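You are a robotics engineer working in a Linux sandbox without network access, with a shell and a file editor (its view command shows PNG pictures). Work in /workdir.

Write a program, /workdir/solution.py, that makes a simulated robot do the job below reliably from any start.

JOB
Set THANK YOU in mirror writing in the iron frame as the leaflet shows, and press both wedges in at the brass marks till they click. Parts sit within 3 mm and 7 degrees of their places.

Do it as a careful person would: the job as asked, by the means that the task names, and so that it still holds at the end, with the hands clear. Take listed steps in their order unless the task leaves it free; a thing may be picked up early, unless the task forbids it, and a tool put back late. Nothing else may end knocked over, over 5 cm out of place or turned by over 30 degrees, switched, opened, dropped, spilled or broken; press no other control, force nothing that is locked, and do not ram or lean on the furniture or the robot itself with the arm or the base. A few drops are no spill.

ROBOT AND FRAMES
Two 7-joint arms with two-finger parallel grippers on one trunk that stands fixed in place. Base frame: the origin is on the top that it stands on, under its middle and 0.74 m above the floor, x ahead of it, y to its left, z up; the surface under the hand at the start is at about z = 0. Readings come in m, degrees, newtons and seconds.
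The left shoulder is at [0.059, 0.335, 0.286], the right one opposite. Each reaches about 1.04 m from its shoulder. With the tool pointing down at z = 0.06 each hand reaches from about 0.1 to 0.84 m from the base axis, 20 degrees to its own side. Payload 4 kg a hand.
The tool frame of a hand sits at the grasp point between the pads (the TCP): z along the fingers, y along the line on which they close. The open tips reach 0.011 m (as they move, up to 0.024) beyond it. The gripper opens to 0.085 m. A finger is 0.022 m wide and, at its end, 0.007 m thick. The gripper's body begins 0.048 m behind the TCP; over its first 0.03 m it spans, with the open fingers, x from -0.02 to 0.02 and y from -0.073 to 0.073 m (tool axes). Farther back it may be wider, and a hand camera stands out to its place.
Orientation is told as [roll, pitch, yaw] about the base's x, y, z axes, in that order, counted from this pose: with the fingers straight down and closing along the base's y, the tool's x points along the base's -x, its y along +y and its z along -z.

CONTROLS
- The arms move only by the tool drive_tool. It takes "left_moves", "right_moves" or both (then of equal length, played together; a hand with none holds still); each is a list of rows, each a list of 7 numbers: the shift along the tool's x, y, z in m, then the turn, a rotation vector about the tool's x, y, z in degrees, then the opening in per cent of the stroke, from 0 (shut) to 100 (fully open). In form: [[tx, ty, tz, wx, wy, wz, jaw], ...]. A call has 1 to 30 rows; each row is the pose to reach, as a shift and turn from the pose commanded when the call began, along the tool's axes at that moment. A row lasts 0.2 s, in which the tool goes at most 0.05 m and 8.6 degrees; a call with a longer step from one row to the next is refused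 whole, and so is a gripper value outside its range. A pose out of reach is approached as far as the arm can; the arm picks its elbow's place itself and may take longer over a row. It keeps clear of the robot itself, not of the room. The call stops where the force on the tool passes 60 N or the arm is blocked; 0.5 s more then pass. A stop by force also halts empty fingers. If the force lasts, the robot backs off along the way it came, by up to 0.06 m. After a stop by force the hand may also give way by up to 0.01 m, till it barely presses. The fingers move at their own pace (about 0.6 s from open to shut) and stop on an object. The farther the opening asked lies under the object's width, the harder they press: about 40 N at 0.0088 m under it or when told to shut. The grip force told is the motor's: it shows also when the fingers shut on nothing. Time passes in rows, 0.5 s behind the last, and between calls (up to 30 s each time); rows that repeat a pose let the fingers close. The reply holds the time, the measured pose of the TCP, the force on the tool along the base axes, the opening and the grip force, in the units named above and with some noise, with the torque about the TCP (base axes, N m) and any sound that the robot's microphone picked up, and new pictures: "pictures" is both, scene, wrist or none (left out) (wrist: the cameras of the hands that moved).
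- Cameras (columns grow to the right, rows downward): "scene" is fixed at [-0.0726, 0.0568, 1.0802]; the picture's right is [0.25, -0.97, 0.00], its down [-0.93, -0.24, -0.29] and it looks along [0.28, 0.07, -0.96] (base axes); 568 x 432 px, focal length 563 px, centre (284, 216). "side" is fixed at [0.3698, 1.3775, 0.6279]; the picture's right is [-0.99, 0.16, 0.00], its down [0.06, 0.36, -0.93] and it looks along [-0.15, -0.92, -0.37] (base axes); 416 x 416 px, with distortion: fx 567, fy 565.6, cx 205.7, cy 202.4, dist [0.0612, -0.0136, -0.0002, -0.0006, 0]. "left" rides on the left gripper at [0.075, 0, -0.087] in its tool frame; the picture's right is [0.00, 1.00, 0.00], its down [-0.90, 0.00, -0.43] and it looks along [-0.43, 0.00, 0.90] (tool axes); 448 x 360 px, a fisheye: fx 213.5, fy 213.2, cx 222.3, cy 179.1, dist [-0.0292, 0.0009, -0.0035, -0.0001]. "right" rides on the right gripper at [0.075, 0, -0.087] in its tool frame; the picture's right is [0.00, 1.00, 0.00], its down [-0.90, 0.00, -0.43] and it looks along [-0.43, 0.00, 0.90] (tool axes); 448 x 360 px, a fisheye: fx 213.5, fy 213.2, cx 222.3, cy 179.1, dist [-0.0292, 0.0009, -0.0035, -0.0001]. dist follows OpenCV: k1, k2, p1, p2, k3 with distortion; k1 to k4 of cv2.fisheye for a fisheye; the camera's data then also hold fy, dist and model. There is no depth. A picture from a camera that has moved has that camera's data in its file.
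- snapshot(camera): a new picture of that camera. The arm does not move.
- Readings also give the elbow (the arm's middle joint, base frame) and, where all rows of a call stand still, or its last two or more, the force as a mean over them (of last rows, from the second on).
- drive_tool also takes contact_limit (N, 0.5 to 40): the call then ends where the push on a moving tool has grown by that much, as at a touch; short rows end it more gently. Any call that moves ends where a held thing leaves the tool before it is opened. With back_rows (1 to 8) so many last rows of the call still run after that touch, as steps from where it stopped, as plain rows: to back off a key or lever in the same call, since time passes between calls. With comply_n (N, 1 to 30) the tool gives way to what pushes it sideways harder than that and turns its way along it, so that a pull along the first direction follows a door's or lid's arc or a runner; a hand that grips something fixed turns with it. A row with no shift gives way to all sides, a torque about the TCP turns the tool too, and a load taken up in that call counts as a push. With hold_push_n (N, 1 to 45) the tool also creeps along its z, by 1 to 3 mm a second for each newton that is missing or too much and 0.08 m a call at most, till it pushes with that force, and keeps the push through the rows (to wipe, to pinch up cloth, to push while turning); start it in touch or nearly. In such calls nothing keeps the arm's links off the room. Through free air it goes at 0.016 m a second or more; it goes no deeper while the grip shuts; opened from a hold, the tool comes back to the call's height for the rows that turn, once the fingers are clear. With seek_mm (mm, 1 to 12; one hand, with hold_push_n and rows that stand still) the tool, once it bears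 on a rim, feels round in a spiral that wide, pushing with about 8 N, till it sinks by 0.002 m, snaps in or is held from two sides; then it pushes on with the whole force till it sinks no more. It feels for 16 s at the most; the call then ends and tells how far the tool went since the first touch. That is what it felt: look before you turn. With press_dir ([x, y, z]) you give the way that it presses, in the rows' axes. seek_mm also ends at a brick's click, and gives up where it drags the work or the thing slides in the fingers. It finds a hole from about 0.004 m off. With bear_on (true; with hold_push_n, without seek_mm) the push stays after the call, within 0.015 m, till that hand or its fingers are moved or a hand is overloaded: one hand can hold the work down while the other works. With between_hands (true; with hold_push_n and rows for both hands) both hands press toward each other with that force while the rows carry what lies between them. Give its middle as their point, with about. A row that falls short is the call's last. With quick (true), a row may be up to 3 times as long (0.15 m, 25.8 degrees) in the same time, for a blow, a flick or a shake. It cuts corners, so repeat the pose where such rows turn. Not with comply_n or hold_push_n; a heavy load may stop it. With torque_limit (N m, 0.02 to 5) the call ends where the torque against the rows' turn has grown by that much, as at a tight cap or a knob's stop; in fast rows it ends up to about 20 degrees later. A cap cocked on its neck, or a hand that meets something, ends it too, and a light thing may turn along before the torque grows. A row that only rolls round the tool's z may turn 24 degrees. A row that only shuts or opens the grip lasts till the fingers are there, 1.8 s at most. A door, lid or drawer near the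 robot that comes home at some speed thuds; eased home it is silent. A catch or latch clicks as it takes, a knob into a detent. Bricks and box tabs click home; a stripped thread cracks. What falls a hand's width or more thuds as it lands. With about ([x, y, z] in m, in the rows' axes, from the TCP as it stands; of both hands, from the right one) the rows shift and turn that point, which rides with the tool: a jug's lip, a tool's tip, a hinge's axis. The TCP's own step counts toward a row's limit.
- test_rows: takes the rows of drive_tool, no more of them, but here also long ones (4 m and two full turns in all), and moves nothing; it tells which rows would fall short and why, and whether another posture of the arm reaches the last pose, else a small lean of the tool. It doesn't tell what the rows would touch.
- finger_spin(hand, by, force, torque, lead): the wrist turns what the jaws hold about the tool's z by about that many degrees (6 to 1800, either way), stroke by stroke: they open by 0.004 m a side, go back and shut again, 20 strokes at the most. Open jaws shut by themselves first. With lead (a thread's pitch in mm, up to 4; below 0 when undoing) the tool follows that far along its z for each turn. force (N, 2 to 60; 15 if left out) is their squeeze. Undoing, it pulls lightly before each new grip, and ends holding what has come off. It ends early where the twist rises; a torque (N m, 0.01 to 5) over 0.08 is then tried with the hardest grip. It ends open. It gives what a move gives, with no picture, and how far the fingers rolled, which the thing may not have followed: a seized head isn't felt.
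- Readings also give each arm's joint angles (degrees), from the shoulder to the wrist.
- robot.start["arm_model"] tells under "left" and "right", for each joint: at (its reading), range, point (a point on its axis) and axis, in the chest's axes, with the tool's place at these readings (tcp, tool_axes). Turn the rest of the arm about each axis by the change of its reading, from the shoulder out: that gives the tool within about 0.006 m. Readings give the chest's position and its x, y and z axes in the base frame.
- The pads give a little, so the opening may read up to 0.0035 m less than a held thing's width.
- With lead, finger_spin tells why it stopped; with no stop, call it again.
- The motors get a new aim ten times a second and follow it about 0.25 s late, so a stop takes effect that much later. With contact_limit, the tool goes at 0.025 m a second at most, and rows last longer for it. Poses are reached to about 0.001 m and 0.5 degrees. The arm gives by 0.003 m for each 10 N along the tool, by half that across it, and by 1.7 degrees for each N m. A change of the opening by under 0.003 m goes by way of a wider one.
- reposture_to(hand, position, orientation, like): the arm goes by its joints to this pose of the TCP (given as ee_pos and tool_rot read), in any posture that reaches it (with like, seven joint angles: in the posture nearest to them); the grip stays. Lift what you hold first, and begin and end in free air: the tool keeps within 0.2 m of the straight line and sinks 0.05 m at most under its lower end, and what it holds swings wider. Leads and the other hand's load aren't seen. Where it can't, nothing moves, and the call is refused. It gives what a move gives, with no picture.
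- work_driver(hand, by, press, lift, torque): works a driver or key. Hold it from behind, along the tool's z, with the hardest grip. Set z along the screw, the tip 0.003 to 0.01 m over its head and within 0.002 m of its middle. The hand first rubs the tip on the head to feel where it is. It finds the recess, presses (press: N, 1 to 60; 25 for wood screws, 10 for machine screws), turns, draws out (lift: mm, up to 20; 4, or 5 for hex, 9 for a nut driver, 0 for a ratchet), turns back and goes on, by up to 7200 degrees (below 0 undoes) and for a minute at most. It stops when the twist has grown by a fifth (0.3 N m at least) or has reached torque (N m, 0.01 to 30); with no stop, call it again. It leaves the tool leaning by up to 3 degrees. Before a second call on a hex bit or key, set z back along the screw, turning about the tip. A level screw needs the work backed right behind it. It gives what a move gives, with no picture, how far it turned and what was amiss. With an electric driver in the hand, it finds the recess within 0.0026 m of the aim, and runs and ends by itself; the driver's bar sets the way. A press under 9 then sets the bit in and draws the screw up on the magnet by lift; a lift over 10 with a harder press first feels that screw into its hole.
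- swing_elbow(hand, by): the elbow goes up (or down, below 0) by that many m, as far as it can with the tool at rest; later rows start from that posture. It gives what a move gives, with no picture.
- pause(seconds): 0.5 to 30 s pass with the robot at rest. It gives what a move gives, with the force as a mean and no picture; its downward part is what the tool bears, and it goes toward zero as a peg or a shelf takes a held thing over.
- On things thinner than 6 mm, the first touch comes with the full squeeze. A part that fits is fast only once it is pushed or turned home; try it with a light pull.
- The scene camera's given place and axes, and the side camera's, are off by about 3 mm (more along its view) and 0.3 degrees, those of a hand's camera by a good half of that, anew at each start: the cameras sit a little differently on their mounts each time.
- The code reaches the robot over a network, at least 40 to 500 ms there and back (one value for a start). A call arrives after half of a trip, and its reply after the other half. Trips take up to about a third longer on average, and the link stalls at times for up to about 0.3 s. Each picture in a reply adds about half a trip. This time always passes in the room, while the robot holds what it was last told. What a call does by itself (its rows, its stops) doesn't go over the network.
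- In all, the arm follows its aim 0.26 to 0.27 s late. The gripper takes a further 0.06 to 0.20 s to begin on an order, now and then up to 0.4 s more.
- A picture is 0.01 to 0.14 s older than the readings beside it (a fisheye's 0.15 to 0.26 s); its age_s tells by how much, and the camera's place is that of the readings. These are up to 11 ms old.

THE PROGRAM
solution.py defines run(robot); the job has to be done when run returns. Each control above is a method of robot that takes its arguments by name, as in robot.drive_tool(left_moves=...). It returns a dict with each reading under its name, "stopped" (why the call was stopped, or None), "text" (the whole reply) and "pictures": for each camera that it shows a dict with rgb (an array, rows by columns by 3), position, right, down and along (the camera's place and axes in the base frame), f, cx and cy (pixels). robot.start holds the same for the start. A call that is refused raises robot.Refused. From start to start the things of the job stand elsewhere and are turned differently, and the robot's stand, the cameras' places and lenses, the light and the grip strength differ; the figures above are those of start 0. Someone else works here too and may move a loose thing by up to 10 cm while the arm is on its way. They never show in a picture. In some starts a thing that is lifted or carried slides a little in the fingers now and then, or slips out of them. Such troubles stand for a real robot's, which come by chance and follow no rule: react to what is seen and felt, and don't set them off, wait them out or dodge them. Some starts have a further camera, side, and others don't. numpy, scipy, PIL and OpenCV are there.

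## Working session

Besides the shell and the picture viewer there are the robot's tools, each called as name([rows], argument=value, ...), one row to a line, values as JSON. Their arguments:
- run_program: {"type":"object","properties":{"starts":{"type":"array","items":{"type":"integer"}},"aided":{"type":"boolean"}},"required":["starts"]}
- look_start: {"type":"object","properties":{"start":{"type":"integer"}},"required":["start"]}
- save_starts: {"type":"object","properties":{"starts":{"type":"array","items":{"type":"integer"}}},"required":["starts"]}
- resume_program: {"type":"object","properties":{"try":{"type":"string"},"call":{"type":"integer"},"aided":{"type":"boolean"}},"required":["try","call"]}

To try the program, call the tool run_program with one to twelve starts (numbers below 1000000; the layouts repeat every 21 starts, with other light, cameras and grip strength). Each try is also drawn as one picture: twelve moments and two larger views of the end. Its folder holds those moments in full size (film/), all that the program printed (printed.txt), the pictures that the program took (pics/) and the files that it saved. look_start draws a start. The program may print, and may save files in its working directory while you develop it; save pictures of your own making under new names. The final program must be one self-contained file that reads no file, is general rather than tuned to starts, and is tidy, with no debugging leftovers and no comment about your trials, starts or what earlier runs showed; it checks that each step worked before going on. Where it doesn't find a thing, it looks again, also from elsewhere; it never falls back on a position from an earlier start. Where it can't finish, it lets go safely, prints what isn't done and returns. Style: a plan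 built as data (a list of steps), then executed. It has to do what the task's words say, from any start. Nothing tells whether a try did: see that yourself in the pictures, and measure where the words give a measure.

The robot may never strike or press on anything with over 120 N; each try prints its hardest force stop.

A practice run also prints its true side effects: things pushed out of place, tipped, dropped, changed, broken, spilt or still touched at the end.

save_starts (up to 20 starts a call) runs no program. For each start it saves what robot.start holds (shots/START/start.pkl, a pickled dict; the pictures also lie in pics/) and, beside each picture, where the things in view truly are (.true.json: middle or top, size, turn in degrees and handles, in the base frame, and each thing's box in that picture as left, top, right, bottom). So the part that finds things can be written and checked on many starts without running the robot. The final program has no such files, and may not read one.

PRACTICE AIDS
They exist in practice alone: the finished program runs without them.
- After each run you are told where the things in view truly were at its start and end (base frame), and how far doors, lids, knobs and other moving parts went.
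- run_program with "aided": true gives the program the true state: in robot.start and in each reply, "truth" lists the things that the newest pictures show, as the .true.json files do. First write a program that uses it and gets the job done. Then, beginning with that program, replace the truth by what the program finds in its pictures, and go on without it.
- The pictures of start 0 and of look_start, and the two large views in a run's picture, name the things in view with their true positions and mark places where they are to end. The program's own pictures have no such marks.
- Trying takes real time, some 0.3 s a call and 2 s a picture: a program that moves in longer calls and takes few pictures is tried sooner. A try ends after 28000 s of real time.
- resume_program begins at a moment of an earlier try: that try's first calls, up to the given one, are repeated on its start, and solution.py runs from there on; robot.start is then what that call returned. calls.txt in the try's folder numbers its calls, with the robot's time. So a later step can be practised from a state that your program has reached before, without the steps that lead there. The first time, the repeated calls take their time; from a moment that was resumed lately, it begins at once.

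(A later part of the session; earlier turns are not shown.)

```bash
cd /workdir && cat src/a_geometry.py src/b_shapes.py src/c_pictures.py
```

```text
import copy
import itertools
from dataclasses import dataclass, field, replace

import cv2
import numpy as np
from scipy import ndimage
from scipy.optimize import least_squares
from scipy.spatial.transform import Rotation

MM = 0.001
X, Y, Z = np.eye(3)
HANDS = ("left", "right")


# ---------------------------------------------------------------- geometry

def turn(axis, degrees):
    """Rotation matrix about a unit axis."""
    return cv2.Rodrigues(np.radians(degrees) * np.asarray(axis, float))[0]


def turn_vector(rotation):
    """Rotation vector of a matrix, in degrees."""
    return Rotation.from_matrix(rotation).as_rotvec(degrees=True)


def pose(place=(0, 0, 0), rotation=np.eye(3)):
    result = np.eye(4)
    result[:3, :3] = rotation
    result[:3, 3] = place
    return result


def inverse(frame):
    return pose(-frame[:3, :3].T @ frame[:3, 3], frame[:3, :3].T)


def carry(frame, points):
    """Points given in a frame, expressed in that frame's parent."""
    return np.asarray(points) @ frame[:3, :3].T + frame[:3, 3]


def shifted(frame, shift):
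    return pose(frame[:3, 3] + shift, frame[:3, :3])


def nudge(vector):
    """Pose from three shifts in mm and three turns in degrees."""
    return pose(np.asarray(vector[:3]) * MM, cv2.Rodrigues(np.radians(vector[3:6]))[0])


def unit(vector):
    return vector / (np.linalg.norm(vector, axis=-1, keepdims=True) + 1e-12)


def angle_between(a, b):
    return np.degrees(np.arccos(np.clip(unit(a) @ unit(b), -1, 1)))


def heading(vector):
    return np.degrees(np.arctan2(vector[1], vector[0]))


def wrap(degrees):
    return (degrees + 180) % 360 - 180


def apart(a, b):
    """Distance and angle between two poses."""
    cosine = (np.trace(a[:3, :3].T @ b[:3, :3]) - 1) / 2
    return np.linalg.norm(a[:3, 3] - b[:3, 3]), np.degrees(np.arccos(np.clip(cosine, -1, 1)))


def blend(a, b, share):
    rotation = cv2.Rodrigues(share * np.radians(turn_vector(a[:3, :3].T @ b[:3, :3])))[0]
    return pose(a[:3, 3] + share * (b[:3, 3] - a[:3, 3]), a[:3, :3] @ rotation)


FINGERS_DOWN = np.diag([-1.0, 1.0, -1.0])


def hand_turn(yaw, pitch=0.0):
    """Tool axes at this yaw; a pitch above 0 leans the hand so that its camera rises."""
    return turn(Z, yaw) @ turn(Y, pitch) @ FINGERS_DOWN


# ---------------------------------------------------------------- the things of the job

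RELIEF = 2.0 * MM  # how far a letter stands out of its block

# Warmth and greenness of each material over its brightness, and how far the light may shift them.
TINTS = {
    "wood": ((0.47, 0.04), (0.17, 0.04)),
    "ink": ((-0.45, -0.30), (0.20, 0.12)),
    "red": ((0.80, -0.50), (0.20, 0.12)),
    "bar": ((0.55, -0.15), (0.20, 0.05)),
    "brass": ((0.95, 0.20), (0.30, 0.12)),
    "any": ((0.47, 0.0), (0.03, 0.0)),
}


class Shape:
    """A solid as flat faces. A face is (loops of points, outward normal, material, shade);
    faces with the same shade are drawn in one colour."""

    def __init__(self, size, body, relief=(), coloured=True):
        self.half = np.asarray(size) / 2
        self.radius = np.linalg.norm(self.half)
        self.corners = np.array(list(itertools.product((-1, 1), repeat=3))) * self.half
        self.coloured, self.body_faces = coloured, len(body)
        faces = [*body, *relief]
        loops = [np.asarray(loop, float) for face in faces for loop in face[0]]
        spans = iter(np.split(np.arange(sum(map(len, loops))), np.cumsum([len(loop) for loop in loops])))
        self.points = np.vstack(loops)
        self.loops = [[next(spans) for _ in face[0]] for face in faces]
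        self.normals = np.array([face[1] for face in faces])
        self.offsets = np.array([np.dot(face[1], face[0][0][0]) for face in faces])
        materials = {face[3]: face[2] for face in faces}
        self.shades = [list(materials).index(face[3]) + 1 for face in faces]
        self.tints = np.array([TINTS[material] for material in materials.values()])


def prism(loops, low, high, material, shade=None, axes=np.eye(3)):
    """The faces of an outline (anticlockwise, its holes clockwise) drawn out along the third axis."""
    def lifted(loop, height):
        return np.column_stack([loop, np.full(len(loop), height)]) @ axes

    faces = []
    for loop in loops:
        lower, upper = lifted(loop, low), lifted(loop, high)
        for k in range(len(loop)):
            normal = unit(np.cross(lower[k] - lower[k - 1], axes[2]))
            faces.append(([[lower[k - 1], lower[k], upper[k], upper[k - 1]]], normal, material, shade or len(faces)))
    if shade is None:
        faces.append(([lifted(loop, low) for loop in loops], -axes[2], material, "foot"))
    return faces + [([lifted(loop, high) for loop in loops], axes[2], material, (material, "top"))]


def rectangle(width, depth, x=0.0, y=0.0):
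    return np.array([(-1, -1), (1, -1), (1, 1), (-1, 1)]) * (width / 2, depth / 2) + (x, y)


def box(size, material, coloured=True):
    return Shape(size, prism([rectangle(*size[:2])], -size[2] / 2, size[2] / 2, material), coloured=coloured)


def arc(x, y, width, height, start, end, count):
    angles = np.radians(np.linspace(start, end, count))
    return list(zip(x + width * np.cos(angles), y + height * np.sin(angles)))


# Width of each block in mm and the outline of its sign as it prints, in hundredths of the sign's size.
SIGNS = {
    "T": (20, [[(38, 0), (62, 0), (62, 84), (100, 84), (100, 100), (0, 100), (0, 84), (38, 84)]]),
    "H": (22, [[(0, 0), (25, 0), (25, 42), (75, 42), (75, 0), (100, 0), (100, 100), (75, 100), (75, 59),
                (25, 59), (25, 100), (0, 100)]]),
    "A": (23, [[(0, 0), (21, 0), (31, 26), (69, 26), (79, 0), (100, 0), (63, 100), (37, 100)],
               [(35, 41), (50, 84), (65, 41)]]),
    "N": (21, [[(0, 0), (22, 0), (22, 76), (72, 0), (100, 0), (100, 100), (78, 100), (78, 24), (28, 100), (0, 100)]]),
    "K": (23, [[(0, 0), (22, 0), (22, 36), (35, 46), (74, 0), (100, 0), (51, 58), (96, 100), (70, 100), (22, 55),
                (22, 100), (0, 100)]]),
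    "Y": (23, [[(39, 0), (61, 0), (61, 41), (100, 100), (76, 100), (50, 58), (24, 100), (0, 100), (39, 41)]]),
    "O": (22, [arc(50, 50, 51, 51, 0, 337.5, 16), arc(50, 50, 29, 35, 360, 30, 12)]),
    "U": (21, [[*arc(50, 36, 50, 37, 180, 360, 7), (100, 100), (76, 100), *arc(50, 36, 26, 21, 360, 180, 5),
                (24, 100), (0, 100)]]),
    "E": (20, [[(0, 0), (100, 0), (100, 16), (26, 16), (26, 43), (91, 43), (91, 59), (26, 59), (26, 84), (96, 84),
                (96, 100), (0, 100)]]),
    "R": (21, [[(0, 0), (23, 0), (23, 38), (49, 38), (74, 0), (100, 0), (71, 42), *arc(60, 71, 34, 29, -50, 90, 5),
                (0, 100)], [(23, 54), (23, 84), *arc(56, 69, 15, 15, 90, -90, 4)]]),
    "heart": (22, [[(50, 11), *arc(73, 68, 27, 19, -35, 140, 6), (50, 78), *arc(27, 68, 27, 19, 40, 215, 6)]]),
}


def block(name):
    """A type block: x across the sign, y up the sign, which stands mirrored on top."""
    width, outline = SIGNS[name]
    size = np.array([width, 25, 23]) * MM
    shoulder = size[2] / 2 - RELIEF
    loops = [(np.array(loop[::-1]) / 100 - 0.5) * (3.6 - width, 21.6) * MM for loop in outline]
    paint = "red" if name == "heart" else "ink"
    return Shape(size, prism([rectangle(*size[:2])], -size[2] / 2, shoulder, "wood"),
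                 prism(loops, shoulder, size[2] / 2, paint, shade="flank"))


def wedge():
    """A brass wedge: x along it, its thin foot down."""
    profile = np.array([(-2.2, -14), (2.2, -14), (4.5, -6), (4.5, 14), (-4.5, 14), (-4.5, -6)]) * MM
    return Shape(np.array([24, 9, 28]) * MM, prism([profile], -12 * MM, 12 * MM, "brass", axes=np.array([Y, Z, X])))


SHAPES = {**{name: block(name) for name in SIGNS}, "bar": box(np.array([109, 12, 14]) * MM, "bar"), "wedge": wedge()}


# ---------------------------------------------------------------- pictures

CHANNEL_WEIGHTS = np.float32([1.0, 2.0])
FINE = 3  # shapes are drawn this much finer than the picture


def smooth(image, sigma):
    return cv2.GaussianBlur(image, (0, 0), sigma)


def squared(colour):
    """Squared size of a colour difference, in units of one that starts to count less."""
    return (colour[..., 0] ** 2 + colour[..., 1] ** 2) / 0.09


class View:
    """A picture in colour channels in which table, board, iron and shadows come out as zero."""

    def __init__(self, picture, mount=np.eye(4), hidden=()):
        axes = np.column_stack([picture["right"], picture["down"], picture["along"]])
        self.given = pose(picture["position"], Rotation.from_matrix(axes).as_matrix())
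        self.frame = self.given @ mount
        self.focal = np.array([picture["f"], picture.get("fy", picture["f"])])
        self.middle = np.array([picture["cx"], picture["cy"]])
        self.model, self.dist = picture.get("model"), picture.get("dist")
        rgb = picture["rgb"].astype(np.float32)
        self.valid = self.open_part(rgb.shape[:2], hidden)
        self.channels = self.balanced(rgb)

    @property
    def eye(self):
        return self.frame[:3, 3]

    def project(self, points):
        x, y, z = np.moveaxis(carry(inverse(self.frame), points), -1, 0)
        radius = np.hypot(x, y) + 1e-12
        if self.model == "fisheye":
            angle = np.minimum(np.arctan2(radius, z), 1.4)
            reach = angle * np.polyval([*self.dist[::-1], 1], angle ** 2)
        else:
            reach = radius / np.maximum(z, 1e-3)
        return np.stack([x, y], -1) * (reach / radius)[..., None] * self.focal + self.middle

    def open_part(self, size, hidden):
        """The pixels that neither the lens's rim nor the given solids cover."""
        valid = np.ones(size, np.uint8)
        if self.model == "fisheye":
            rows, columns = np.indices(size)
            valid[np.hypot(columns - self.middle[0], rows - self.middle[1]) > 1.01 * self.focal[0]] = 0
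        for corners in hidden:
            self.blank(valid, corners)
        return valid.astype(np.float32)

    def blank(self, image, points):
        """Sets to zero what a solid with these corners covers of an image."""
        cv2.fillConvexPoly(image, cv2.convexHull(self.project(points).round().astype(np.int32)), 0)

    def balanced(self, rgb):
        """Warmth, greenness and brightness, white-balanced on the grey things round each pixel."""
        logs = np.log(smooth(rgb, 1.0) + 4)
        cast = np.dstack([logs[..., 0] - logs[..., 2], logs[..., 1] - (logs[..., 0] + logs[..., 2]) / 2])
        lit = (self.valid > 0) & (logs.mean(-1) > np.log(28))
        usual = np.median(cast[lit & (np.abs(cast - (-0.03, 0.03)) < (0.3, 0.1)).all(-1)], axis=0)
        local = usual
        for sigma, margin in ((24, (0.22, 0.075)), (7, (0.15, 0.07))):
            grey = (lit & (np.abs(cast - local) < margin).all(-1)).astype(np.uint8)
            grey = cv2.erode(grey, np.ones((5, 5), np.uint8)).astype(np.float32)[..., None]
            local = (smooth(cast * grey, sigma) + 0.02 * local) / (smooth(grey, sigma)[..., None] + 0.02)
        red = rgb[..., 0] * np.exp(-local[..., 0] / 2)
        green = rgb[..., 1] * np.exp(-local[..., 1])
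        blue = rgb[..., 2] * np.exp(local[..., 0] / 2)
        return np.dstack([red - blue, green - (red + blue) / 2, (red + green + blue) / 3]).astype(np.float32)

    def sample(self, image, points):
        """An image's values at a grid of points in the room, and whether each point is in view."""
        pixels = self.project(points).astype(np.float32)
        return (cv2.remap(image, pixels, None, cv2.INTER_LINEAR),
                cv2.remap(self.valid, pixels, None, cv2.INTER_LINEAR) > 0.99)


class Patch:
    """The part of a view round one thing, redrawn as a small pinhole picture to compare shapes with."""

    def __init__(self, view, shape, frame, margin=9 * MM, others=()):
        self.view = view
        forward = unit(frame[:3, 3] - view.eye)
        side = max((frame[:3, 0], frame[:3, 1]), key=lambda a: min(np.linalg.norm(np.cross(a, forward)), 0.3))
        down = unit(np.cross(forward, side))
        self.camera = pose(view.eye, np.column_stack([np.cross(down, forward), down, forward]))
        self.to_camera = inverse(self.camera)
        self.distance = np.linalg.norm(frame[:3, 3] - view.eye)
        self.focal = min(view.focal[0], self.distance / (0.55 * MM))
        self.corner = np.zeros(2)
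        outline = self.pixels(carry(frame, shape.corners))
        border = margin * self.focal / self.distance
        self.corner = np.floor(outline.min(0) - border)
        self.size = np.minimum(np.ceil(outline.max(0) + border) - self.corner, 400).astype(int)
        rows, columns = np.indices(self.size[::-1])
        rays = np.dstack([columns + self.corner[0], rows + self.corner[1], np.full(rows.shape, self.focal)])
        channels, seen = view.sample(view.channels, carry(self.camera, rays))
        self.weight = (seen & ~self.covered(shape, frame, others)).astype(np.float32)
        own = self.silhouette(shape, frame)
        self.share = self.weight[own].mean() if own.any() else 0.0
        level = np.mean(channels[..., 2][own]) + 8 if own.any() else 100.0
        self.light = channels[..., 2] / level
        self.colour = channels[..., :2] / level * CHANNEL_WEIGHTS

    def pixels(self, points):
        local = carry(self.to_camera, points)
        return local[:, :2] / np.maximum(local[:, 2:], 0.01) * self.focal - self.corner

    def silhouette(self, shape, frame, grow=0):
        mask = np.zeros(self.size[::-1], np.uint8)
        outline = cv2.convexHull((self.pixels(carry(frame, shape.corners)) * 16).astype(np.int32))
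        cv2.fillConvexPoly(mask, outline, 1, cv2.LINE_8, 4)
        return cv2.dilate(mask, np.ones((2 * grow + 1,) * 2, np.uint8)) > 0

    def plain(self):
        """The same patch with all colours alike."""
        twin = copy.copy(self)
        strength = np.linalg.norm(self.colour, axis=-1)
        twin.light = np.clip(4 * strength / (self.light + 0.1) - 0.4, 0, 1) * (0.6 + strength)
        twin.colour = twin.light[..., None] * np.float32(TINTS["any"][0])
        return twin

    def covered(self, shape, frame, others):
        """The pixels that belong to other things."""
        own = self.silhouette(shape, frame)
        mask = np.zeros(own.shape, bool)
        for other_shape, other_frame in others:
            offset = carry(self.to_camera, other_frame[:3, 3])
            if offset[2] < 0.02 or np.hypot(*offset[:2]) > shape.radius + other_shape.radius + 0.025:
                continue
            theirs = self.silhouette(other_shape, other_frame, grow=2)
            if in_front(self.view.eye, other_shape, other_frame, shape, frame):
                mask |= theirs
            elif other_shape.coloured:
                mask |= theirs & ~own
        return mask

    def labels(self, shape, frame):
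        """A fine drawing of a shape in which each face has its colour's number."""
        points = ((self.pixels(carry(frame, shape.points)) * FINE + (FINE - 1) / 2) * 16).astype(np.int32)
        eye = (self.view.eye - frame[:3, 3]) @ frame[:3, :3]
        shown = np.flatnonzero(shape.normals @ eye > shape.offsets)
        if eye[2] < shape.half[2] - RELIEF:
            shown = np.concatenate([shown[shown >= shape.body_faces], shown[shown < shape.body_faces]])
        labels = np.zeros(self.size[::-1] * FINE, np.uint8)
        for face in shown.tolist():
            cv2.fillPoly(labels, [points[loop] for loop in shape.loops[face]], shape.shades[face], cv2.LINE_8, 4)
        return labels

    def colours(self, shape, labels):
        """Each face's colour (its material's tint at its brightness in the picture) and the shading over it."""
        labels, kernel = labels[1::FINE, 1::FINE].copy(), np.ones((3, 3), np.uint8)
        inner = cv2.erode(labels, kernel) == cv2.dilate(labels, kernel)
        weight = (self.weight * (0.05 + inner) + 1e-6).ravel()
        total, light, warm, green = (np.bincount(labels.ravel(), weight * np.ravel(v), len(shape.tints) + 1)[1:]
                                     for v in (1.0, self.light, self.colour[..., 0], self.colour[..., 1]))
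        tint = np.column_stack([warm, green]) / CHANNEL_WEIGHTS / (light[:, None] + 1e-9)
        tint = np.clip(tint, shape.tints[:, 0] - shape.tints[:, 1], shape.tints[:, 0] + shape.tints[:, 1])
        level = np.maximum((light + 0.01) / (total + 0.01), 0.15)
        inside = self.weight * (inner & (labels > 0))
        flat = np.append(0, level).astype(np.float32)[labels]
        shading = (smooth(self.light * inside, 2.5) + 0.003) / (smooth(flat * inside, 2.5) + 0.003)
        paints = np.zeros((256, 1, 2), np.float32)
        paints[1:len(level) + 1, 0] = tint * CHANNEL_WEIGHTS * level[:, None]
        return paints, cv2.merge([np.clip(shading, 0.5, 2)] * 2)

    def draw(self, labels, colours, blur):
        paints, shading = colours
        fine = cv2.LUT(cv2.merge([labels] * 2), paints)
        coarse = cv2.blur(fine, (FINE, FINE))[1::FINE, 1::FINE]
        return smooth(coarse * shading, np.hypot(blur, 0.9))

    def target(self, blur):
        return smooth(self.colour, blur) if blur else self.colour

    def mismatch(self, shape, frame):
        """What this shape leaves unexplained, and what there is to explain."""
        labels, target = self.labels(shape, frame), self.target(0.6)
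        drawn = self.draw(labels, self.colours(shape, labels), 0.6)
        left, whole = (np.log1p(squared(image)) for image in (target - drawn, target))
        return np.array([(left * self.weight).sum(), (whole * self.weight).sum()])


def in_front(eye, shape, frame, other_shape, other_frame):
    """Whether the first box can hide the second, judged by the face that parts them best."""
    best, answer = -np.inf, False
    for sign, (a, at), (b, bt) in ((-1, (shape, frame), (other_shape, other_frame)),
                                   (1, (other_shape, other_frame), (shape, frame))):
        corners, local_eye = carry(inverse(at) @ bt, b.corners), carry(inverse(at), eye)
        for axis, way in itertools.product(range(3), (1, -1)):
            gap = (way * corners[:, axis]).min() - a.half[axis]
            if gap > best:
                best, answer = gap, sign * (way * local_eye[axis] - a.half[axis]) > 0
    return answer


def descend(patches, shape, placed, count, stages, prior=0.0):
    """Gauss-Newton on the pictures: placed(values) is the shape's pose; the values are about mm."""
    values = np.zeros(count)
    for blur, rounds in stages:
        step = max(0.4, 0.4 * blur)
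        for _ in range(rounds):
            matrix, gradient = np.diag(np.ones(count) * prior + 0.02), -prior * values
            frames = [placed(values + shift) for shift in np.vstack([np.zeros(count), step * np.eye(count),
                                                                     -step * np.eye(count)])]
            for patch in patches:
                labels = [patch.labels(shape, frame) for frame in frames]
                colours = patch.colours(shape, labels[0])
                drawn = np.array([patch.draw(drawing, colours, blur) for drawing in labels])
                error = patch.target(blur) - drawn[0]
                weight = (patch.weight / (1 + squared(error))).repeat(2)
                slopes = (drawn[1:count + 1] - drawn[count + 1:]).reshape(count, -1) / (2 * step)
                matrix += (slopes * weight) @ slopes.T
                gradient += (slopes * weight) @ error.ravel()
            change = np.clip(1.4 * np.linalg.solve(matrix, gradient), -3, 3)
            values = values + change
            if np.abs(change).max() < 0.06 + 0.06 * blur:
                break
    return placed(values)
```

```bash
cd /workdir && cat src/d_room.py src/e_arms.py
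```

```text
# ---------------------------------------------------------------- the room

# The iron frame's own axes: x to the right as seen from the brass marks, y away from them, z up from the table.
BOARD_TOP, FLOOR, RIM = 9 * MM, 13.8 * MM, 25 * MM
OUTER = np.array([67.4, 54.2]) * MM
INNER = OUTER - 12 * MM
MARKS = (-27.7 * MM, 27.7 * MM)
BOARD = ((-290, 290), (-105, 145))
FAR = 0.03  # gaps wider than this are not told apart


def slab(frame, *extent):
    """A box, as pose and half sizes, from its extent in mm along a frame's axes."""
    low, high = np.transpose(extent) * MM
    return frame @ pose((low + high) / 2), np.abs(high - low) / 2


def column(place, radius, height):
    """Boxes that together make an eight-sided column; sizes in mm."""
    return [slab(pose((*place, 0), turn(Z, angle)), (-radius, radius), (-0.42 * radius, 0.42 * radius), (0, height))
            for angle in (0, 45, 90, 135)]


def box_corners(frame, half):
    return carry(frame, np.array(list(itertools.product((-1, 1), repeat=3))) * half)


def clearance(poses, moving, fixed):
    """For each pose, the least gap between the boxes that move with it and the fixed boxes."""
    poses = np.reshape(poses, (-1, 1, 4, 4))
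    frames = (poses @ np.array([frame for frame, _ in moving])).reshape(-1, 4, 4)
    halves = np.tile([half for _, half in moving], (len(poses), 1))
    fixed_frames, fixed_halves = map(np.array, zip(*fixed))
    offsets = np.einsum("nmi,mij->nmj", frames[:, None, :3, 3] - fixed_frames[:, :3, 3], fixed_frames[:, :3, :3])
    rough = np.linalg.norm(np.maximum(np.abs(offsets) - fixed_halves, 0), axis=-1)
    a, b = np.nonzero(rough < np.linalg.norm(halves, axis=-1)[:, None] + FAR)
    own = frames[a, :3, :3].transpose(0, 2, 1) @ fixed_frames[b, :3, :3]
    crossed = np.cross(own[:, :, None], np.eye(3)).reshape(-1, 9, 3)
    axes = unit(np.concatenate([np.broadcast_to(np.eye(3), own.shape), own, crossed], axis=1))
    parted = (np.abs(axes @ offsets[a, b, :, None]) - np.abs(axes) @ fixed_halves[b, :, None]
              - np.abs(axes @ own.transpose(0, 2, 1)) @ halves[a, :, None])[..., 0]
    parted[(axes ** 2).sum(-1) < 0.5] = -1
    least = np.full(len(poses), FAR)
    np.minimum.at(least, a // len(moving), parted.max(1, initial=-1))
    return least


def plane(frame, xs, ys, z=0.0):
    """A grid of points in a frame, row by row."""
    x, y = np.meshgrid(xs, ys)
    return carry(frame, np.dstack([x, y, np.full(x.shape, z)]))


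class Room:
    """What stands fast round the iron frame."""

    def __init__(self, frame):
        self.frame = frame
        self.leaflet, self.leaflet_doubt = frame @ pose((0, 0.165, 0)), 100

    def at(self, x, y, z):
        return carry(self.frame, np.array([x, y, z]))

    def local(self, points):
        return carry(inverse(self.frame), points)

    @property
    def sheet(self):
        """The leaflet's printed side: x along its foot, y up its slope."""
        return self.leaflet @ pose(rotation=turn(X, 60))

    def holders(self):
        return [slab(self.frame, (way * 17, way * 43), (104, 126), (9, 18)) for way in (-1, 1)]

    def marks(self):
        return [slab(self.frame, (x / MM - 12, x / MM + 12), (-52, -43), (24, 25)) for x in MARKS]

    def iron(self):
        (x, y), (u, v), top = OUTER / MM, INNER / MM, RIM / MM
        return [slab(self.frame, *extent) for extent in (
            ((-x, -u), (-y, y), (0, top)), ((u, x), (-y, y), (0, top)),
            ((-x, x), (-y, -v), (0, top)), ((-x, x), (v, y), (0, top)), ((-x, x), (-y, y), (0, FLOOR / MM)))]

    def ground(self):
        return [slab(self.frame, (-900, 900), (-900, 900), (-200, 0)), slab(self.frame, *BOARD, (-100, BOARD_TOP / MM))]

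    def upright(self):
        """Leaflet, walls and the robot's own post and feet."""
        wide, base = 213 + self.leaflet_doubt, np.eye(4)
        return [slab(self.sheet, (-wide, wide), (0, 310), (-50, 1)), slab(self.leaflet, (-wide, wide), (60, 200), (0, 100)),
                slab(self.frame, (-900, 900), (400, 600), (0, 900)), slab(self.frame, (580, 800), (-900, 900), (0, 900)),
                slab(base, (0, 90), (-35, 35), (65, 110)), slab(base, (-150, 30), (-35, 35), (0, 900)),
                *column((0, 0), 55, 110), *(side for shoulder in SHOULDERS.values() for side in column(shoulder[:2], 48, 350))]

    def fittings(self):
        return self.iron() + self.holders() + self.upright()

    def scenery(self, point):
        """The fixtures that can hide a thing at this point or be taken for a part of it."""
        near = np.clip(self.local(point)[:2, None] / MM + (-45, 45), *np.transpose(BOARD)[..., None])
        grey = self.iron()[:4] + ([slab(self.frame, *near, (0, BOARD_TOP / MM))] if np.ptp(near, axis=1).all() else [])
        return [(box(2 * half, "any", coloured), frame)
                for coloured, boxes in ((False, grey), (True, self.holders() + self.marks())) for frame, half in boxes]

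    def hide_leaflet(self, view):
        for left, low in itertools.product(range(-210, 210, 60), range(20, 300, 70)):
            view.blank(view.valid, box_corners(*slab(self.sheet, (left, left + 61), (low, low + 71), (0, 0))))

    def level(self, point):
        """Height of what a thing at this point would stand on."""
        x, y, _ = self.local(point)
        if abs(x) < INNER[0] and abs(y) < INNER[1]:
            return FLOOR
        return BOARD_TOP if BOARD[0][0] < x / MM < BOARD[0][1] and BOARD[1][0] < y / MM < BOARD[1][1] else 0.0

    def locate_leaflet(self, views):
        """Finds the easel by the eight drawings on the leaflet; tells whether they were seen."""
        cell = 4
        drawing = np.array([(-181, 229), (-105, 216), (-119, 159), (-195, 173)])
        drawings = [(drawing + (100.3 * column, -132 * row), 0.45) for row in (0, 1) for column in range(4 - 2 * row)]
        drawings += [(drawing, 1.0), (drawing + (200.6, -120), 0.85), (rectangle(91, 73, 151.5, 68.5), 0.85)]
        pattern = np.zeros((240, 416), np.float32)
        for outline, darkness in drawings:
            cv2.fillConvexPoly(pattern, (outline + (208, -10)).round().astype(np.int32), -darkness)
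        pattern = cv2.resize(pattern, None, fx=1 / cell, fy=1 / cell, interpolation=cv2.INTER_AREA)
        pattern -= smooth(pattern, 6)
        xs, ys = (np.arange(-368, 368, cell) + cell / 2) * MM, (np.arange(10, 250, cell) + cell / 2) * MM

        def match(away, yaw):
            foot = self.frame @ pose((0, away * MM, 0), turn(Z, yaw))
            grid, total, count = plane(foot @ pose(rotation=turn(X, 60)), xs, ys), 0.0, 0.3
            for view in views:
                light, seen = view.sample(view.channels[..., 2], grid)
                light, seen = np.log(light + 8), seen.astype(np.float32)
                total, count = total + (light - smooth(light * seen, 6) / (smooth(seen, 6) + 1e-6)) * seen, count + seen
            scores = cv2.matchTemplate(total / count, pattern, cv2.TM_CCOEFF_NORMED)[0]
            return scores.max(), away, yaw, foot @ pose(((scores.argmax() * cell - 160) * MM, 0, 0))

        best = max((match(away, yaw) for away in range(140, 230, 8) for yaw in range(-9, 10, 3)), key=lambda m: m[0])
        for step in (4, 2, 1):
            best = max((match(best[1] + i * step, best[2] + j * step / 3) for i in (-1, 0, 1) for j in (-1, 0, 1)),
                       key=lambda m: m[0])
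        if best[0] > 0.45:
            self.leaflet, self.leaflet_doubt = best[3], 0
        return best[0] > 0.45


def frame_guesses(view):
    """Where a picture shows a dark oblong with two brass marks on one rim, the likeliest first."""
    cell = 3 * MM
    xs, ys = np.arange(0.0, 0.8, cell), np.arange(-0.6, 0.6, cell)
    channels, seen = view.sample(cv2.blur(view.channels, (2, 2), anchor=(0, 0)), plane(np.eye(4), xs, ys, RIM))
    light = np.log(channels[..., 2] + 8)
    brass = np.clip(np.minimum(channels[..., 0], 8 * channels[..., 1]) / (channels[..., 2] + 15), 0, 0.6) * seen
    plain = np.exp(-(channels[..., 0] / (0.3 * channels[..., 2] + 4)) ** 2) * seen
    steps = np.arange(-36, 37) * cell
    best, best_yaw = np.zeros(light.shape), np.zeros(light.shape)
    for yaw in range(0, 360, 4):
        x, y, _ = np.moveaxis(plane(pose(rotation=turn(Z, -yaw)), steps, steps), -1, 0)
        beyond = np.maximum(np.abs(x) - OUTER[0], np.abs(y) - OUTER[1])
        mark = (np.abs(np.abs(x) - MARKS[1]) < 12 * MM) & (np.abs(y + 47 * MM) < 4 * MM)

        def mean(image, where):
            return cv2.filter2D(image, -1, (where / where.sum()).astype(np.float32))

        edge = mean(light, (beyond > 2 * MM) & (beyond < 12 * MM)) - mean(light, (beyond < 0) & (beyond > -10 * MM) & ~mark)
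        marked = np.minimum(mean(brass, mark & (x < 0)), mean(brass, mark & (x > 0))) - 2 * mean(brass, beyond < 0)
        score = np.clip(edge, 0, 0.4) * np.maximum(marked, 0) * mean(plain, beyond < -14 * MM) ** 4
        best, best_yaw = np.maximum(best, score), np.where(score > best, yaw, best_yaw)
    peaks = np.argwhere((best == ndimage.maximum_filter(best, 25)) & (best > 0.006))
    return [(best[i, j], pose((xs[j], ys[i], 0), turn(Z, best_yaw[i, j])))
            for i, j in sorted(peaks, key=lambda peak: -best[tuple(peak)])]


def rim_rays(view, frame, reach):
    """Rays, in the camera's axes, to the rim's outer edges where they stand against the board."""
    eye, rays = carry(inverse(frame), view.eye), []
    step = 0.25 * MM
    across = np.arange(-reach, reach, step)
    for axis, way in itertools.product((0, 1), (1, -1)):
        if way * eye[axis] > OUTER[axis] - 2 * MM:
            continue
        along = np.arange(4 * MM - OUTER[1 - axis], OUTER[1 - axis] - 3 * MM, MM)
        grid = np.full((len(along), len(across), 3), RIM)
        grid[..., axis], grid[..., 1 - axis] = way * (OUTER[axis] + across), along[:, None]
        channels, seen = view.sample(view.channels, carry(frame, grid))
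        rise = ndimage.gaussian_filter(np.log(channels[..., 2] + 8), (1.2, 2.5), order=(0, 1))
        plain = (np.abs(channels[..., 0]) < 0.25 * channels[..., 2] + 3).all(1) & seen.all(1)
        for row in range(1, len(along), 3):
            k = rise[row, 1:-1].argmax() + 1
            before, peak, after = rise[row, k - 1:k + 2]
            if plain[row] and peak > 0.008 and before < peak > after:
                point = grid[row, k].copy()
                point[axis] += way * step * (before - after) / (2 * (before - 2 * peak + after))
                rays.append([*carry(inverse(view.frame) @ frame, point), axis, way])
    return np.reshape(rays, (-1, 5))


def fit_rim(views, frame):
    """The frame's pose and the camera's seat on its mount, from the rim's edges; also the share of edge that fits."""
    def unpack(values):
        return frame @ nudge([*values[:2], 0, 0, 0, values[2]]), nudge(values[3:])

    def misses(values, found):
        placed, mount = unpack(values)
        result = []
        for view, rays in zip(views, found):
            camera = inverse(placed) @ view.given @ mount
            ways = rays[:, :3] @ camera[:3, :3].T
            points = camera[:3, 3] + ways * (RIM - camera[2, 3]) / ways[:, 2:]
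            axes = rays[:, 3].astype(int)
            result.append((points[np.arange(len(rays)), axes] * rays[:, 4] - OUTER[axes]) / MM)
        return np.concatenate(result)

    def costs(values, found, scale):
        miss = misses(values, found)
        softened = np.sign(miss) * scale * np.sqrt(np.log1p((miss / scale) ** 2))
        return np.concatenate([softened, values * (0.01, 0.01, 0.01, 0.4, 0.4, 0.25, 5, 5, 5)])

    values = np.zeros(9)
    for reach in (6, 4, 2.5):
        placed, mount = unpack(values)
        for view in views:
            view.frame = view.given @ mount
        found = [rim_rays(view, placed, reach * MM) for view in views]
        values = least_squares(costs, values, ftol=1e-4, args=(found, reach / 8)).x
    return *unpack(values), np.sum(np.abs(misses(values, found)) < 0.6) / (150 * len(views))


# ---------------------------------------------------------------- the arms

SHOULDERS = {"left": np.array([0.06, 0.33, 0.2857]), "right": np.array([0.06, -0.33, 0.2857])}
SIDES = {"left": 1, "right": -1}
UPPER_ARM, FOREARM, WRIST = 0.4208, 0.3143, 0.3093
STROKE = 85 * MM


class Trouble(Exception):
    """A move did not go as it should."""


def tip(opening):
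    """How far the fingertips reach beyond the TCP."""
    return np.sqrt(0.0575 ** 2 - (opening / 2 - 0.0057) ** 2) - 0.033


def finger_boxes(opening):
    inside, end, boxes = opening / 2 / MM, tip(opening) / MM, []
    for side in (np.eye(4), pose(rotation=turn(Z, 180))):
        back = side @ pose(np.array([0, inside + 10.5, end - 6]) * MM, turn(X, 25))
        boxes += [slab(side, (-11, 11), (inside, inside + 6), (end - 40, end)),
                  slab(back, (-11.5, 11.5), (-9, 0), (-46, 0)),
                  slab(side, (-18, 18), (inside, min(inside + 45, 75)), (-50, end - 42))]
    return boxes


def hand_boxes(opening):
    """Fingers, body, camera and wrist in the tool's axes, the bulky ones with a margin."""
    return finger_boxes(opening) + [slab(np.eye(4), *extent) for extent in (
        ((-24, 24), (-77, 77), (-95, -47)), ((-61, 45), (-44, 44), (-135, -73)), ((40, 106), (-30, 30), (-135, -73)),
        ((-46, 86), (-50, 50), (-190, -135)), ((-52, 52), (-60, 60), (-360, -190)))]


def joints_for(hand, poses):
    """Swing, lift, elbow and the three wrist angles that give these poses with the elbow at its highest."""
    poses = np.reshape(poses, (-1, 4, 4))
    x, y, z = (poses[:, :3, 3] - WRIST * poses[:, :3, 2] - SHOULDERS[hand]).T
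    elbow = np.arccos(np.clip((x * x + y * y + z * z - UPPER_ARM ** 2 - FOREARM ** 2) / (2 * UPPER_ARM * FOREARM), -1, 1))
    swing = np.arctan2(y, x)
    lift = np.arctan2(np.hypot(x, y), z) - np.arctan2(FOREARM * np.sin(elbow), UPPER_ARM + FOREARM * np.cos(elbow))
    rest = Rotation.from_euler("ZY", np.column_stack([swing, lift + elbow])).inv().as_matrix() @ poses[:, :3, :3]
    return np.degrees(np.column_stack([swing, lift, elbow, np.arctan2(rest[:, 1, 2], rest[:, 0, 2]),
                                       np.arccos(np.clip(rest[:, 2, 2], -1, 1)), np.arctan2(-rest[:, 2, 1], rest[:, 2, 0])]))


def poses_for(hand, joints):
    upper = Rotation.from_euler("ZY", joints[:, :2], degrees=True)
    lower = upper * Rotation.from_euler("Y", joints[:, 2:3], degrees=True)
    tool = lower * Rotation.from_euler("ZYZ", joints[:, 3:] + (0, 0, 180), degrees=True)
    places = SHOULDERS[hand] + UPPER_ARM * upper.apply(Z) + FOREARM * lower.apply(Z) + WRIST * tool.apply(Z)
    return np.array([pose(*both) for both in zip(places, tool.as_matrix())])


def reachable(hand, poses):
    joints = joints_for(hand, poses) * (SIDES[hand], 1, 1, 1, 1, 1)
    return ((joints > (-84, -60, 15, -110, 12, -162)) & (joints < (140, 100, 141, 110, 112, 162))).all(1)


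def strain(hand, poses):
    """By how many degrees the joints are out of their easy range in each pose."""
    easy = (15 * SIDES[hand], 30, 95, 0, 60, 0)
    return np.maximum(np.abs(joints_for(hand, poses) - easy) - (80, 35, 35, 60, 38, 140), 0).sum(1)


def paced(path, step=0.04, angle=7.5):
    """Poses picked from a fine path, one for each row, easing in and out."""
    lengths = np.cumsum([0] + [np.max(np.array(apart(a, b)) / (step, angle)) for a, b in zip(path, path[1:])])
    count = int(np.ceil(lengths[-1] + 1)) + (lengths[-1] > 0.7)
    speeds = np.minimum(1, 0.5 * np.minimum(np.arange(count) + 1, np.arange(count, 0, -1)))
    spots = np.interp(np.cumsum(speeds) / speeds.sum() * lengths[-1], lengths, np.arange(len(path)))
    starts = np.minimum(spots.astype(int), len(path) - 2)
    return [blend(path[k], path[k + 1], spot - k) for k, spot in zip(starts, spots)]


class Arm:
    """One arm with its gripper and camera. Both arms share one dict of the newest readings."""

    def __init__(self, robot, readings, hand):
        self.robot, self.readings, self.hand = robot, readings, hand
        self.asked = min(self.width, STROKE)
        self.lens = carry(inverse(self.pose), readings["pictures"][hand]["position"])
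        self.mount = np.eye(4)
        self.load, self.grip = None, None

    def reading(self, name):
        return np.array(self.readings[f"{self.hand}_{name}"], float)

    @property
    def pose(self):
        rotation = Rotation.from_euler("xyz", self.reading("tool_rot"), degrees=True).as_matrix()
        return pose(self.reading("ee_pos"), rotation @ FINGERS_DOWN)

    @property
    def width(self):
        return float(self.reading("width"))

    def boxes(self):
        """The hand and what it holds, in the tool's axes."""
        return hand_boxes(self.width) + [(self.grip, self.load.shape.half)] if self.load else hand_boxes(self.asked)

    def outline(self):
        """The whole arm as boxes in the room."""
        tool = self.pose
        boxes = [(tool @ frame, half) for frame, half in self.boxes()]
        joints = [SHOULDERS[self.hand], self.reading("elbow"), carry(tool, -WRIST * Z)]
        for a, b in zip(joints, joints[1:]):
            along = unit(b - a)
            side = unit(np.cross(Z + 0.01 * X, along))
            boxes.append((pose((a + b) / 2, np.column_stack([side, np.cross(along, side), along])),
                          np.array([0.07, 0.055, np.linalg.norm(b - a) / 2 + 0.05])))
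        return boxes

    def play(self, poses, **options):
        """Drives through poses, one to a row; returns why the arm stopped early, if it did."""
        start = self.pose
        for first in range(0, len(poses), 30):
            batch = poses[first:first + 30]
            steps = [inverse(start) @ goal for goal in batch]
            rows = [np.concatenate([step[:3, 3], turn_vector(step[:3, :3]), [100 * self.asked / STROKE]]).tolist()
                    for step in steps]
            self.readings.update(self.robot.drive_tool(**{f"{self.hand}_moves": rows}, **options))
            if self.readings["stopped"]:
                break
            start = batch[-1]
        return self.readings["stopped"]

    def follow(self, poses):
        stopped = self.play(poses)
        distance, angle = apart(self.pose, poses[-1])
        if stopped or distance > 0.012 or angle > 4:
            raise Trouble(f"the {self.hand} hand did not get to its goal ({stopped or 'it fell short'})")

    def move(self, goal, step=0.03):
        self.follow(paced([self.pose, goal], step))

    def feel(self, goal, force, step=2 * MM):
        """Moves straight toward a pose until the hand meets this force; tells whether it did."""
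        start = self.pose
        count = int(np.clip(np.ceil(np.max(np.array(apart(start, goal)) / (step, 3))), 1, 30))
        return bool(self.play([blend(start, goal, k / count) for k in range(1, count + 1)], contact_limit=force))

    def set_fingers(self, opening):
        self.asked = float(np.clip(opening, 0, STROKE))
        self.play([self.pose])

    def crossings(self, start, goal):
        """Two ways between poses: with the joints turning evenly, and the same with the TCP on a straight line."""
        first, last = joints_for(self.hand, [start, goal])
        if abs(first[5]) > 150:
            spin = self.reading("joint angles")[6] * SIDES[self.hand]
            first[5] = spin + wrap(first[5] - spin)
        even = poses_for(self.hand, np.linspace(first, last, int(np.abs(last - first).max() / 2) + 4))
        straight = even.copy()
        straight[:, :3, 3] = np.linspace(start[:3, 3], goal[:3, 3], len(even))
        smooth_enough = np.abs(np.diff(joints_for(self.hand, straight), axis=0)).max() < 6
        return [straight, even] if smooth_enough and reachable(self.hand, straight[1:]).all() else [even]

    def route(self, start, goal, obstacles):
        """The legs of a way between poses (up, across and down) that keeps clear of the obstacles, or None."""
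        boxes, choices = self.boxes(), []
        ends = np.minimum(clearance([start, goal], boxes, obstacles) - 2 * MM, 5 * MM)
        for height in min(start[2, 3], goal[2, 3]) + np.array([0, 0.03, 0.06, 0.1, 0.15, 0.22, 0.3]):
            up, over = (shifted(end, Z * max(height - end[2, 3], 0)) for end in (start, goal))
            rising, sinking = ([blend(a, b, k / 8) for k in range(9)] for a, b in ((start, up), (over, goal)))
            if not reachable(self.hand, over)[0] or any(
                    clearance(leg, boxes, obstacles).min() < least for leg, least in zip((rising, sinking), ends)):
                break
            for across in self.crossings(up, over):
                room = clearance(across, boxes, obstacles).min()
                legs = [rising] * int(height > start[2, 3]) + [across] + [sinking] * int(height > goal[2, 3])
                if room > 15 * MM:
                    return legs
                if room > max(ends.min(), -MM):
                    choices.append((room - height / 50, legs))
        return max(choices, key=lambda choice: choice[0], default=(0, None))[1]

    def detour(self, goal, obstacles):
        """The legs of a way to a pose by way of a halt in free air, or None."""
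        halts = np.array([pose(SHOULDERS[self.hand] * (1, 1, 0) + turn(Z, swing) @ (radius, 0, height), hand_turn(swing + spin))
                          for swing, radius, height, spin in itertools.product(
                              range(-75, 76, 25), (0.26, 0.38, 0.5), (0.13, 0.25, 0.38), (70, 125, 180, 235, 290))])
        halts = halts[reachable(self.hand, halts) & (clearance(halts, self.boxes(), obstacles) > 20 * MM)]
        ends = joints_for(self.hand, [self.pose, goal])
        lengths = np.linalg.norm(joints_for(self.hand, halts)[:, None] - ends, axis=-1).sum(1)
        for halt in halts[np.argsort(lengths)][:40]:
            first = self.route(self.pose, halt, obstacles)
            second = first and self.route(halt, goal, obstacles)
            if second:
                return first + second
        return None

    def travel(self, goal, obstacles):
        if abs(self.reading("joint angles")[2]) > 25:
            self.readings.update(self.robot.swing_elbow(hand=self.hand, by=0.3))
        legs = self.route(self.pose, goal, obstacles) or self.detour(goal, obstacles)
        if legs is None:
            raise Trouble(f"there is no clear way for the {self.hand} hand")
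        self.follow([row for leg in legs for row in paced(leg)])

    def rest(self, seconds=0.5):
        self.readings.update(self.robot.pause(seconds=seconds))

    def look(self):
        self.rest()
        picture = self.robot.snapshot(camera=self.hand)["pictures"][self.hand]
        tool = self.pose
        hidden = [box_corners(tool @ frame, half) for frame, half in finger_boxes(self.width)]
        hidden.append(box_corners(*slab(tool, (-20, 20), (-75, 75), (-100, -58))))
        return View({**picture, "position": carry(tool, self.lens)}, self.mount, hidden)
```

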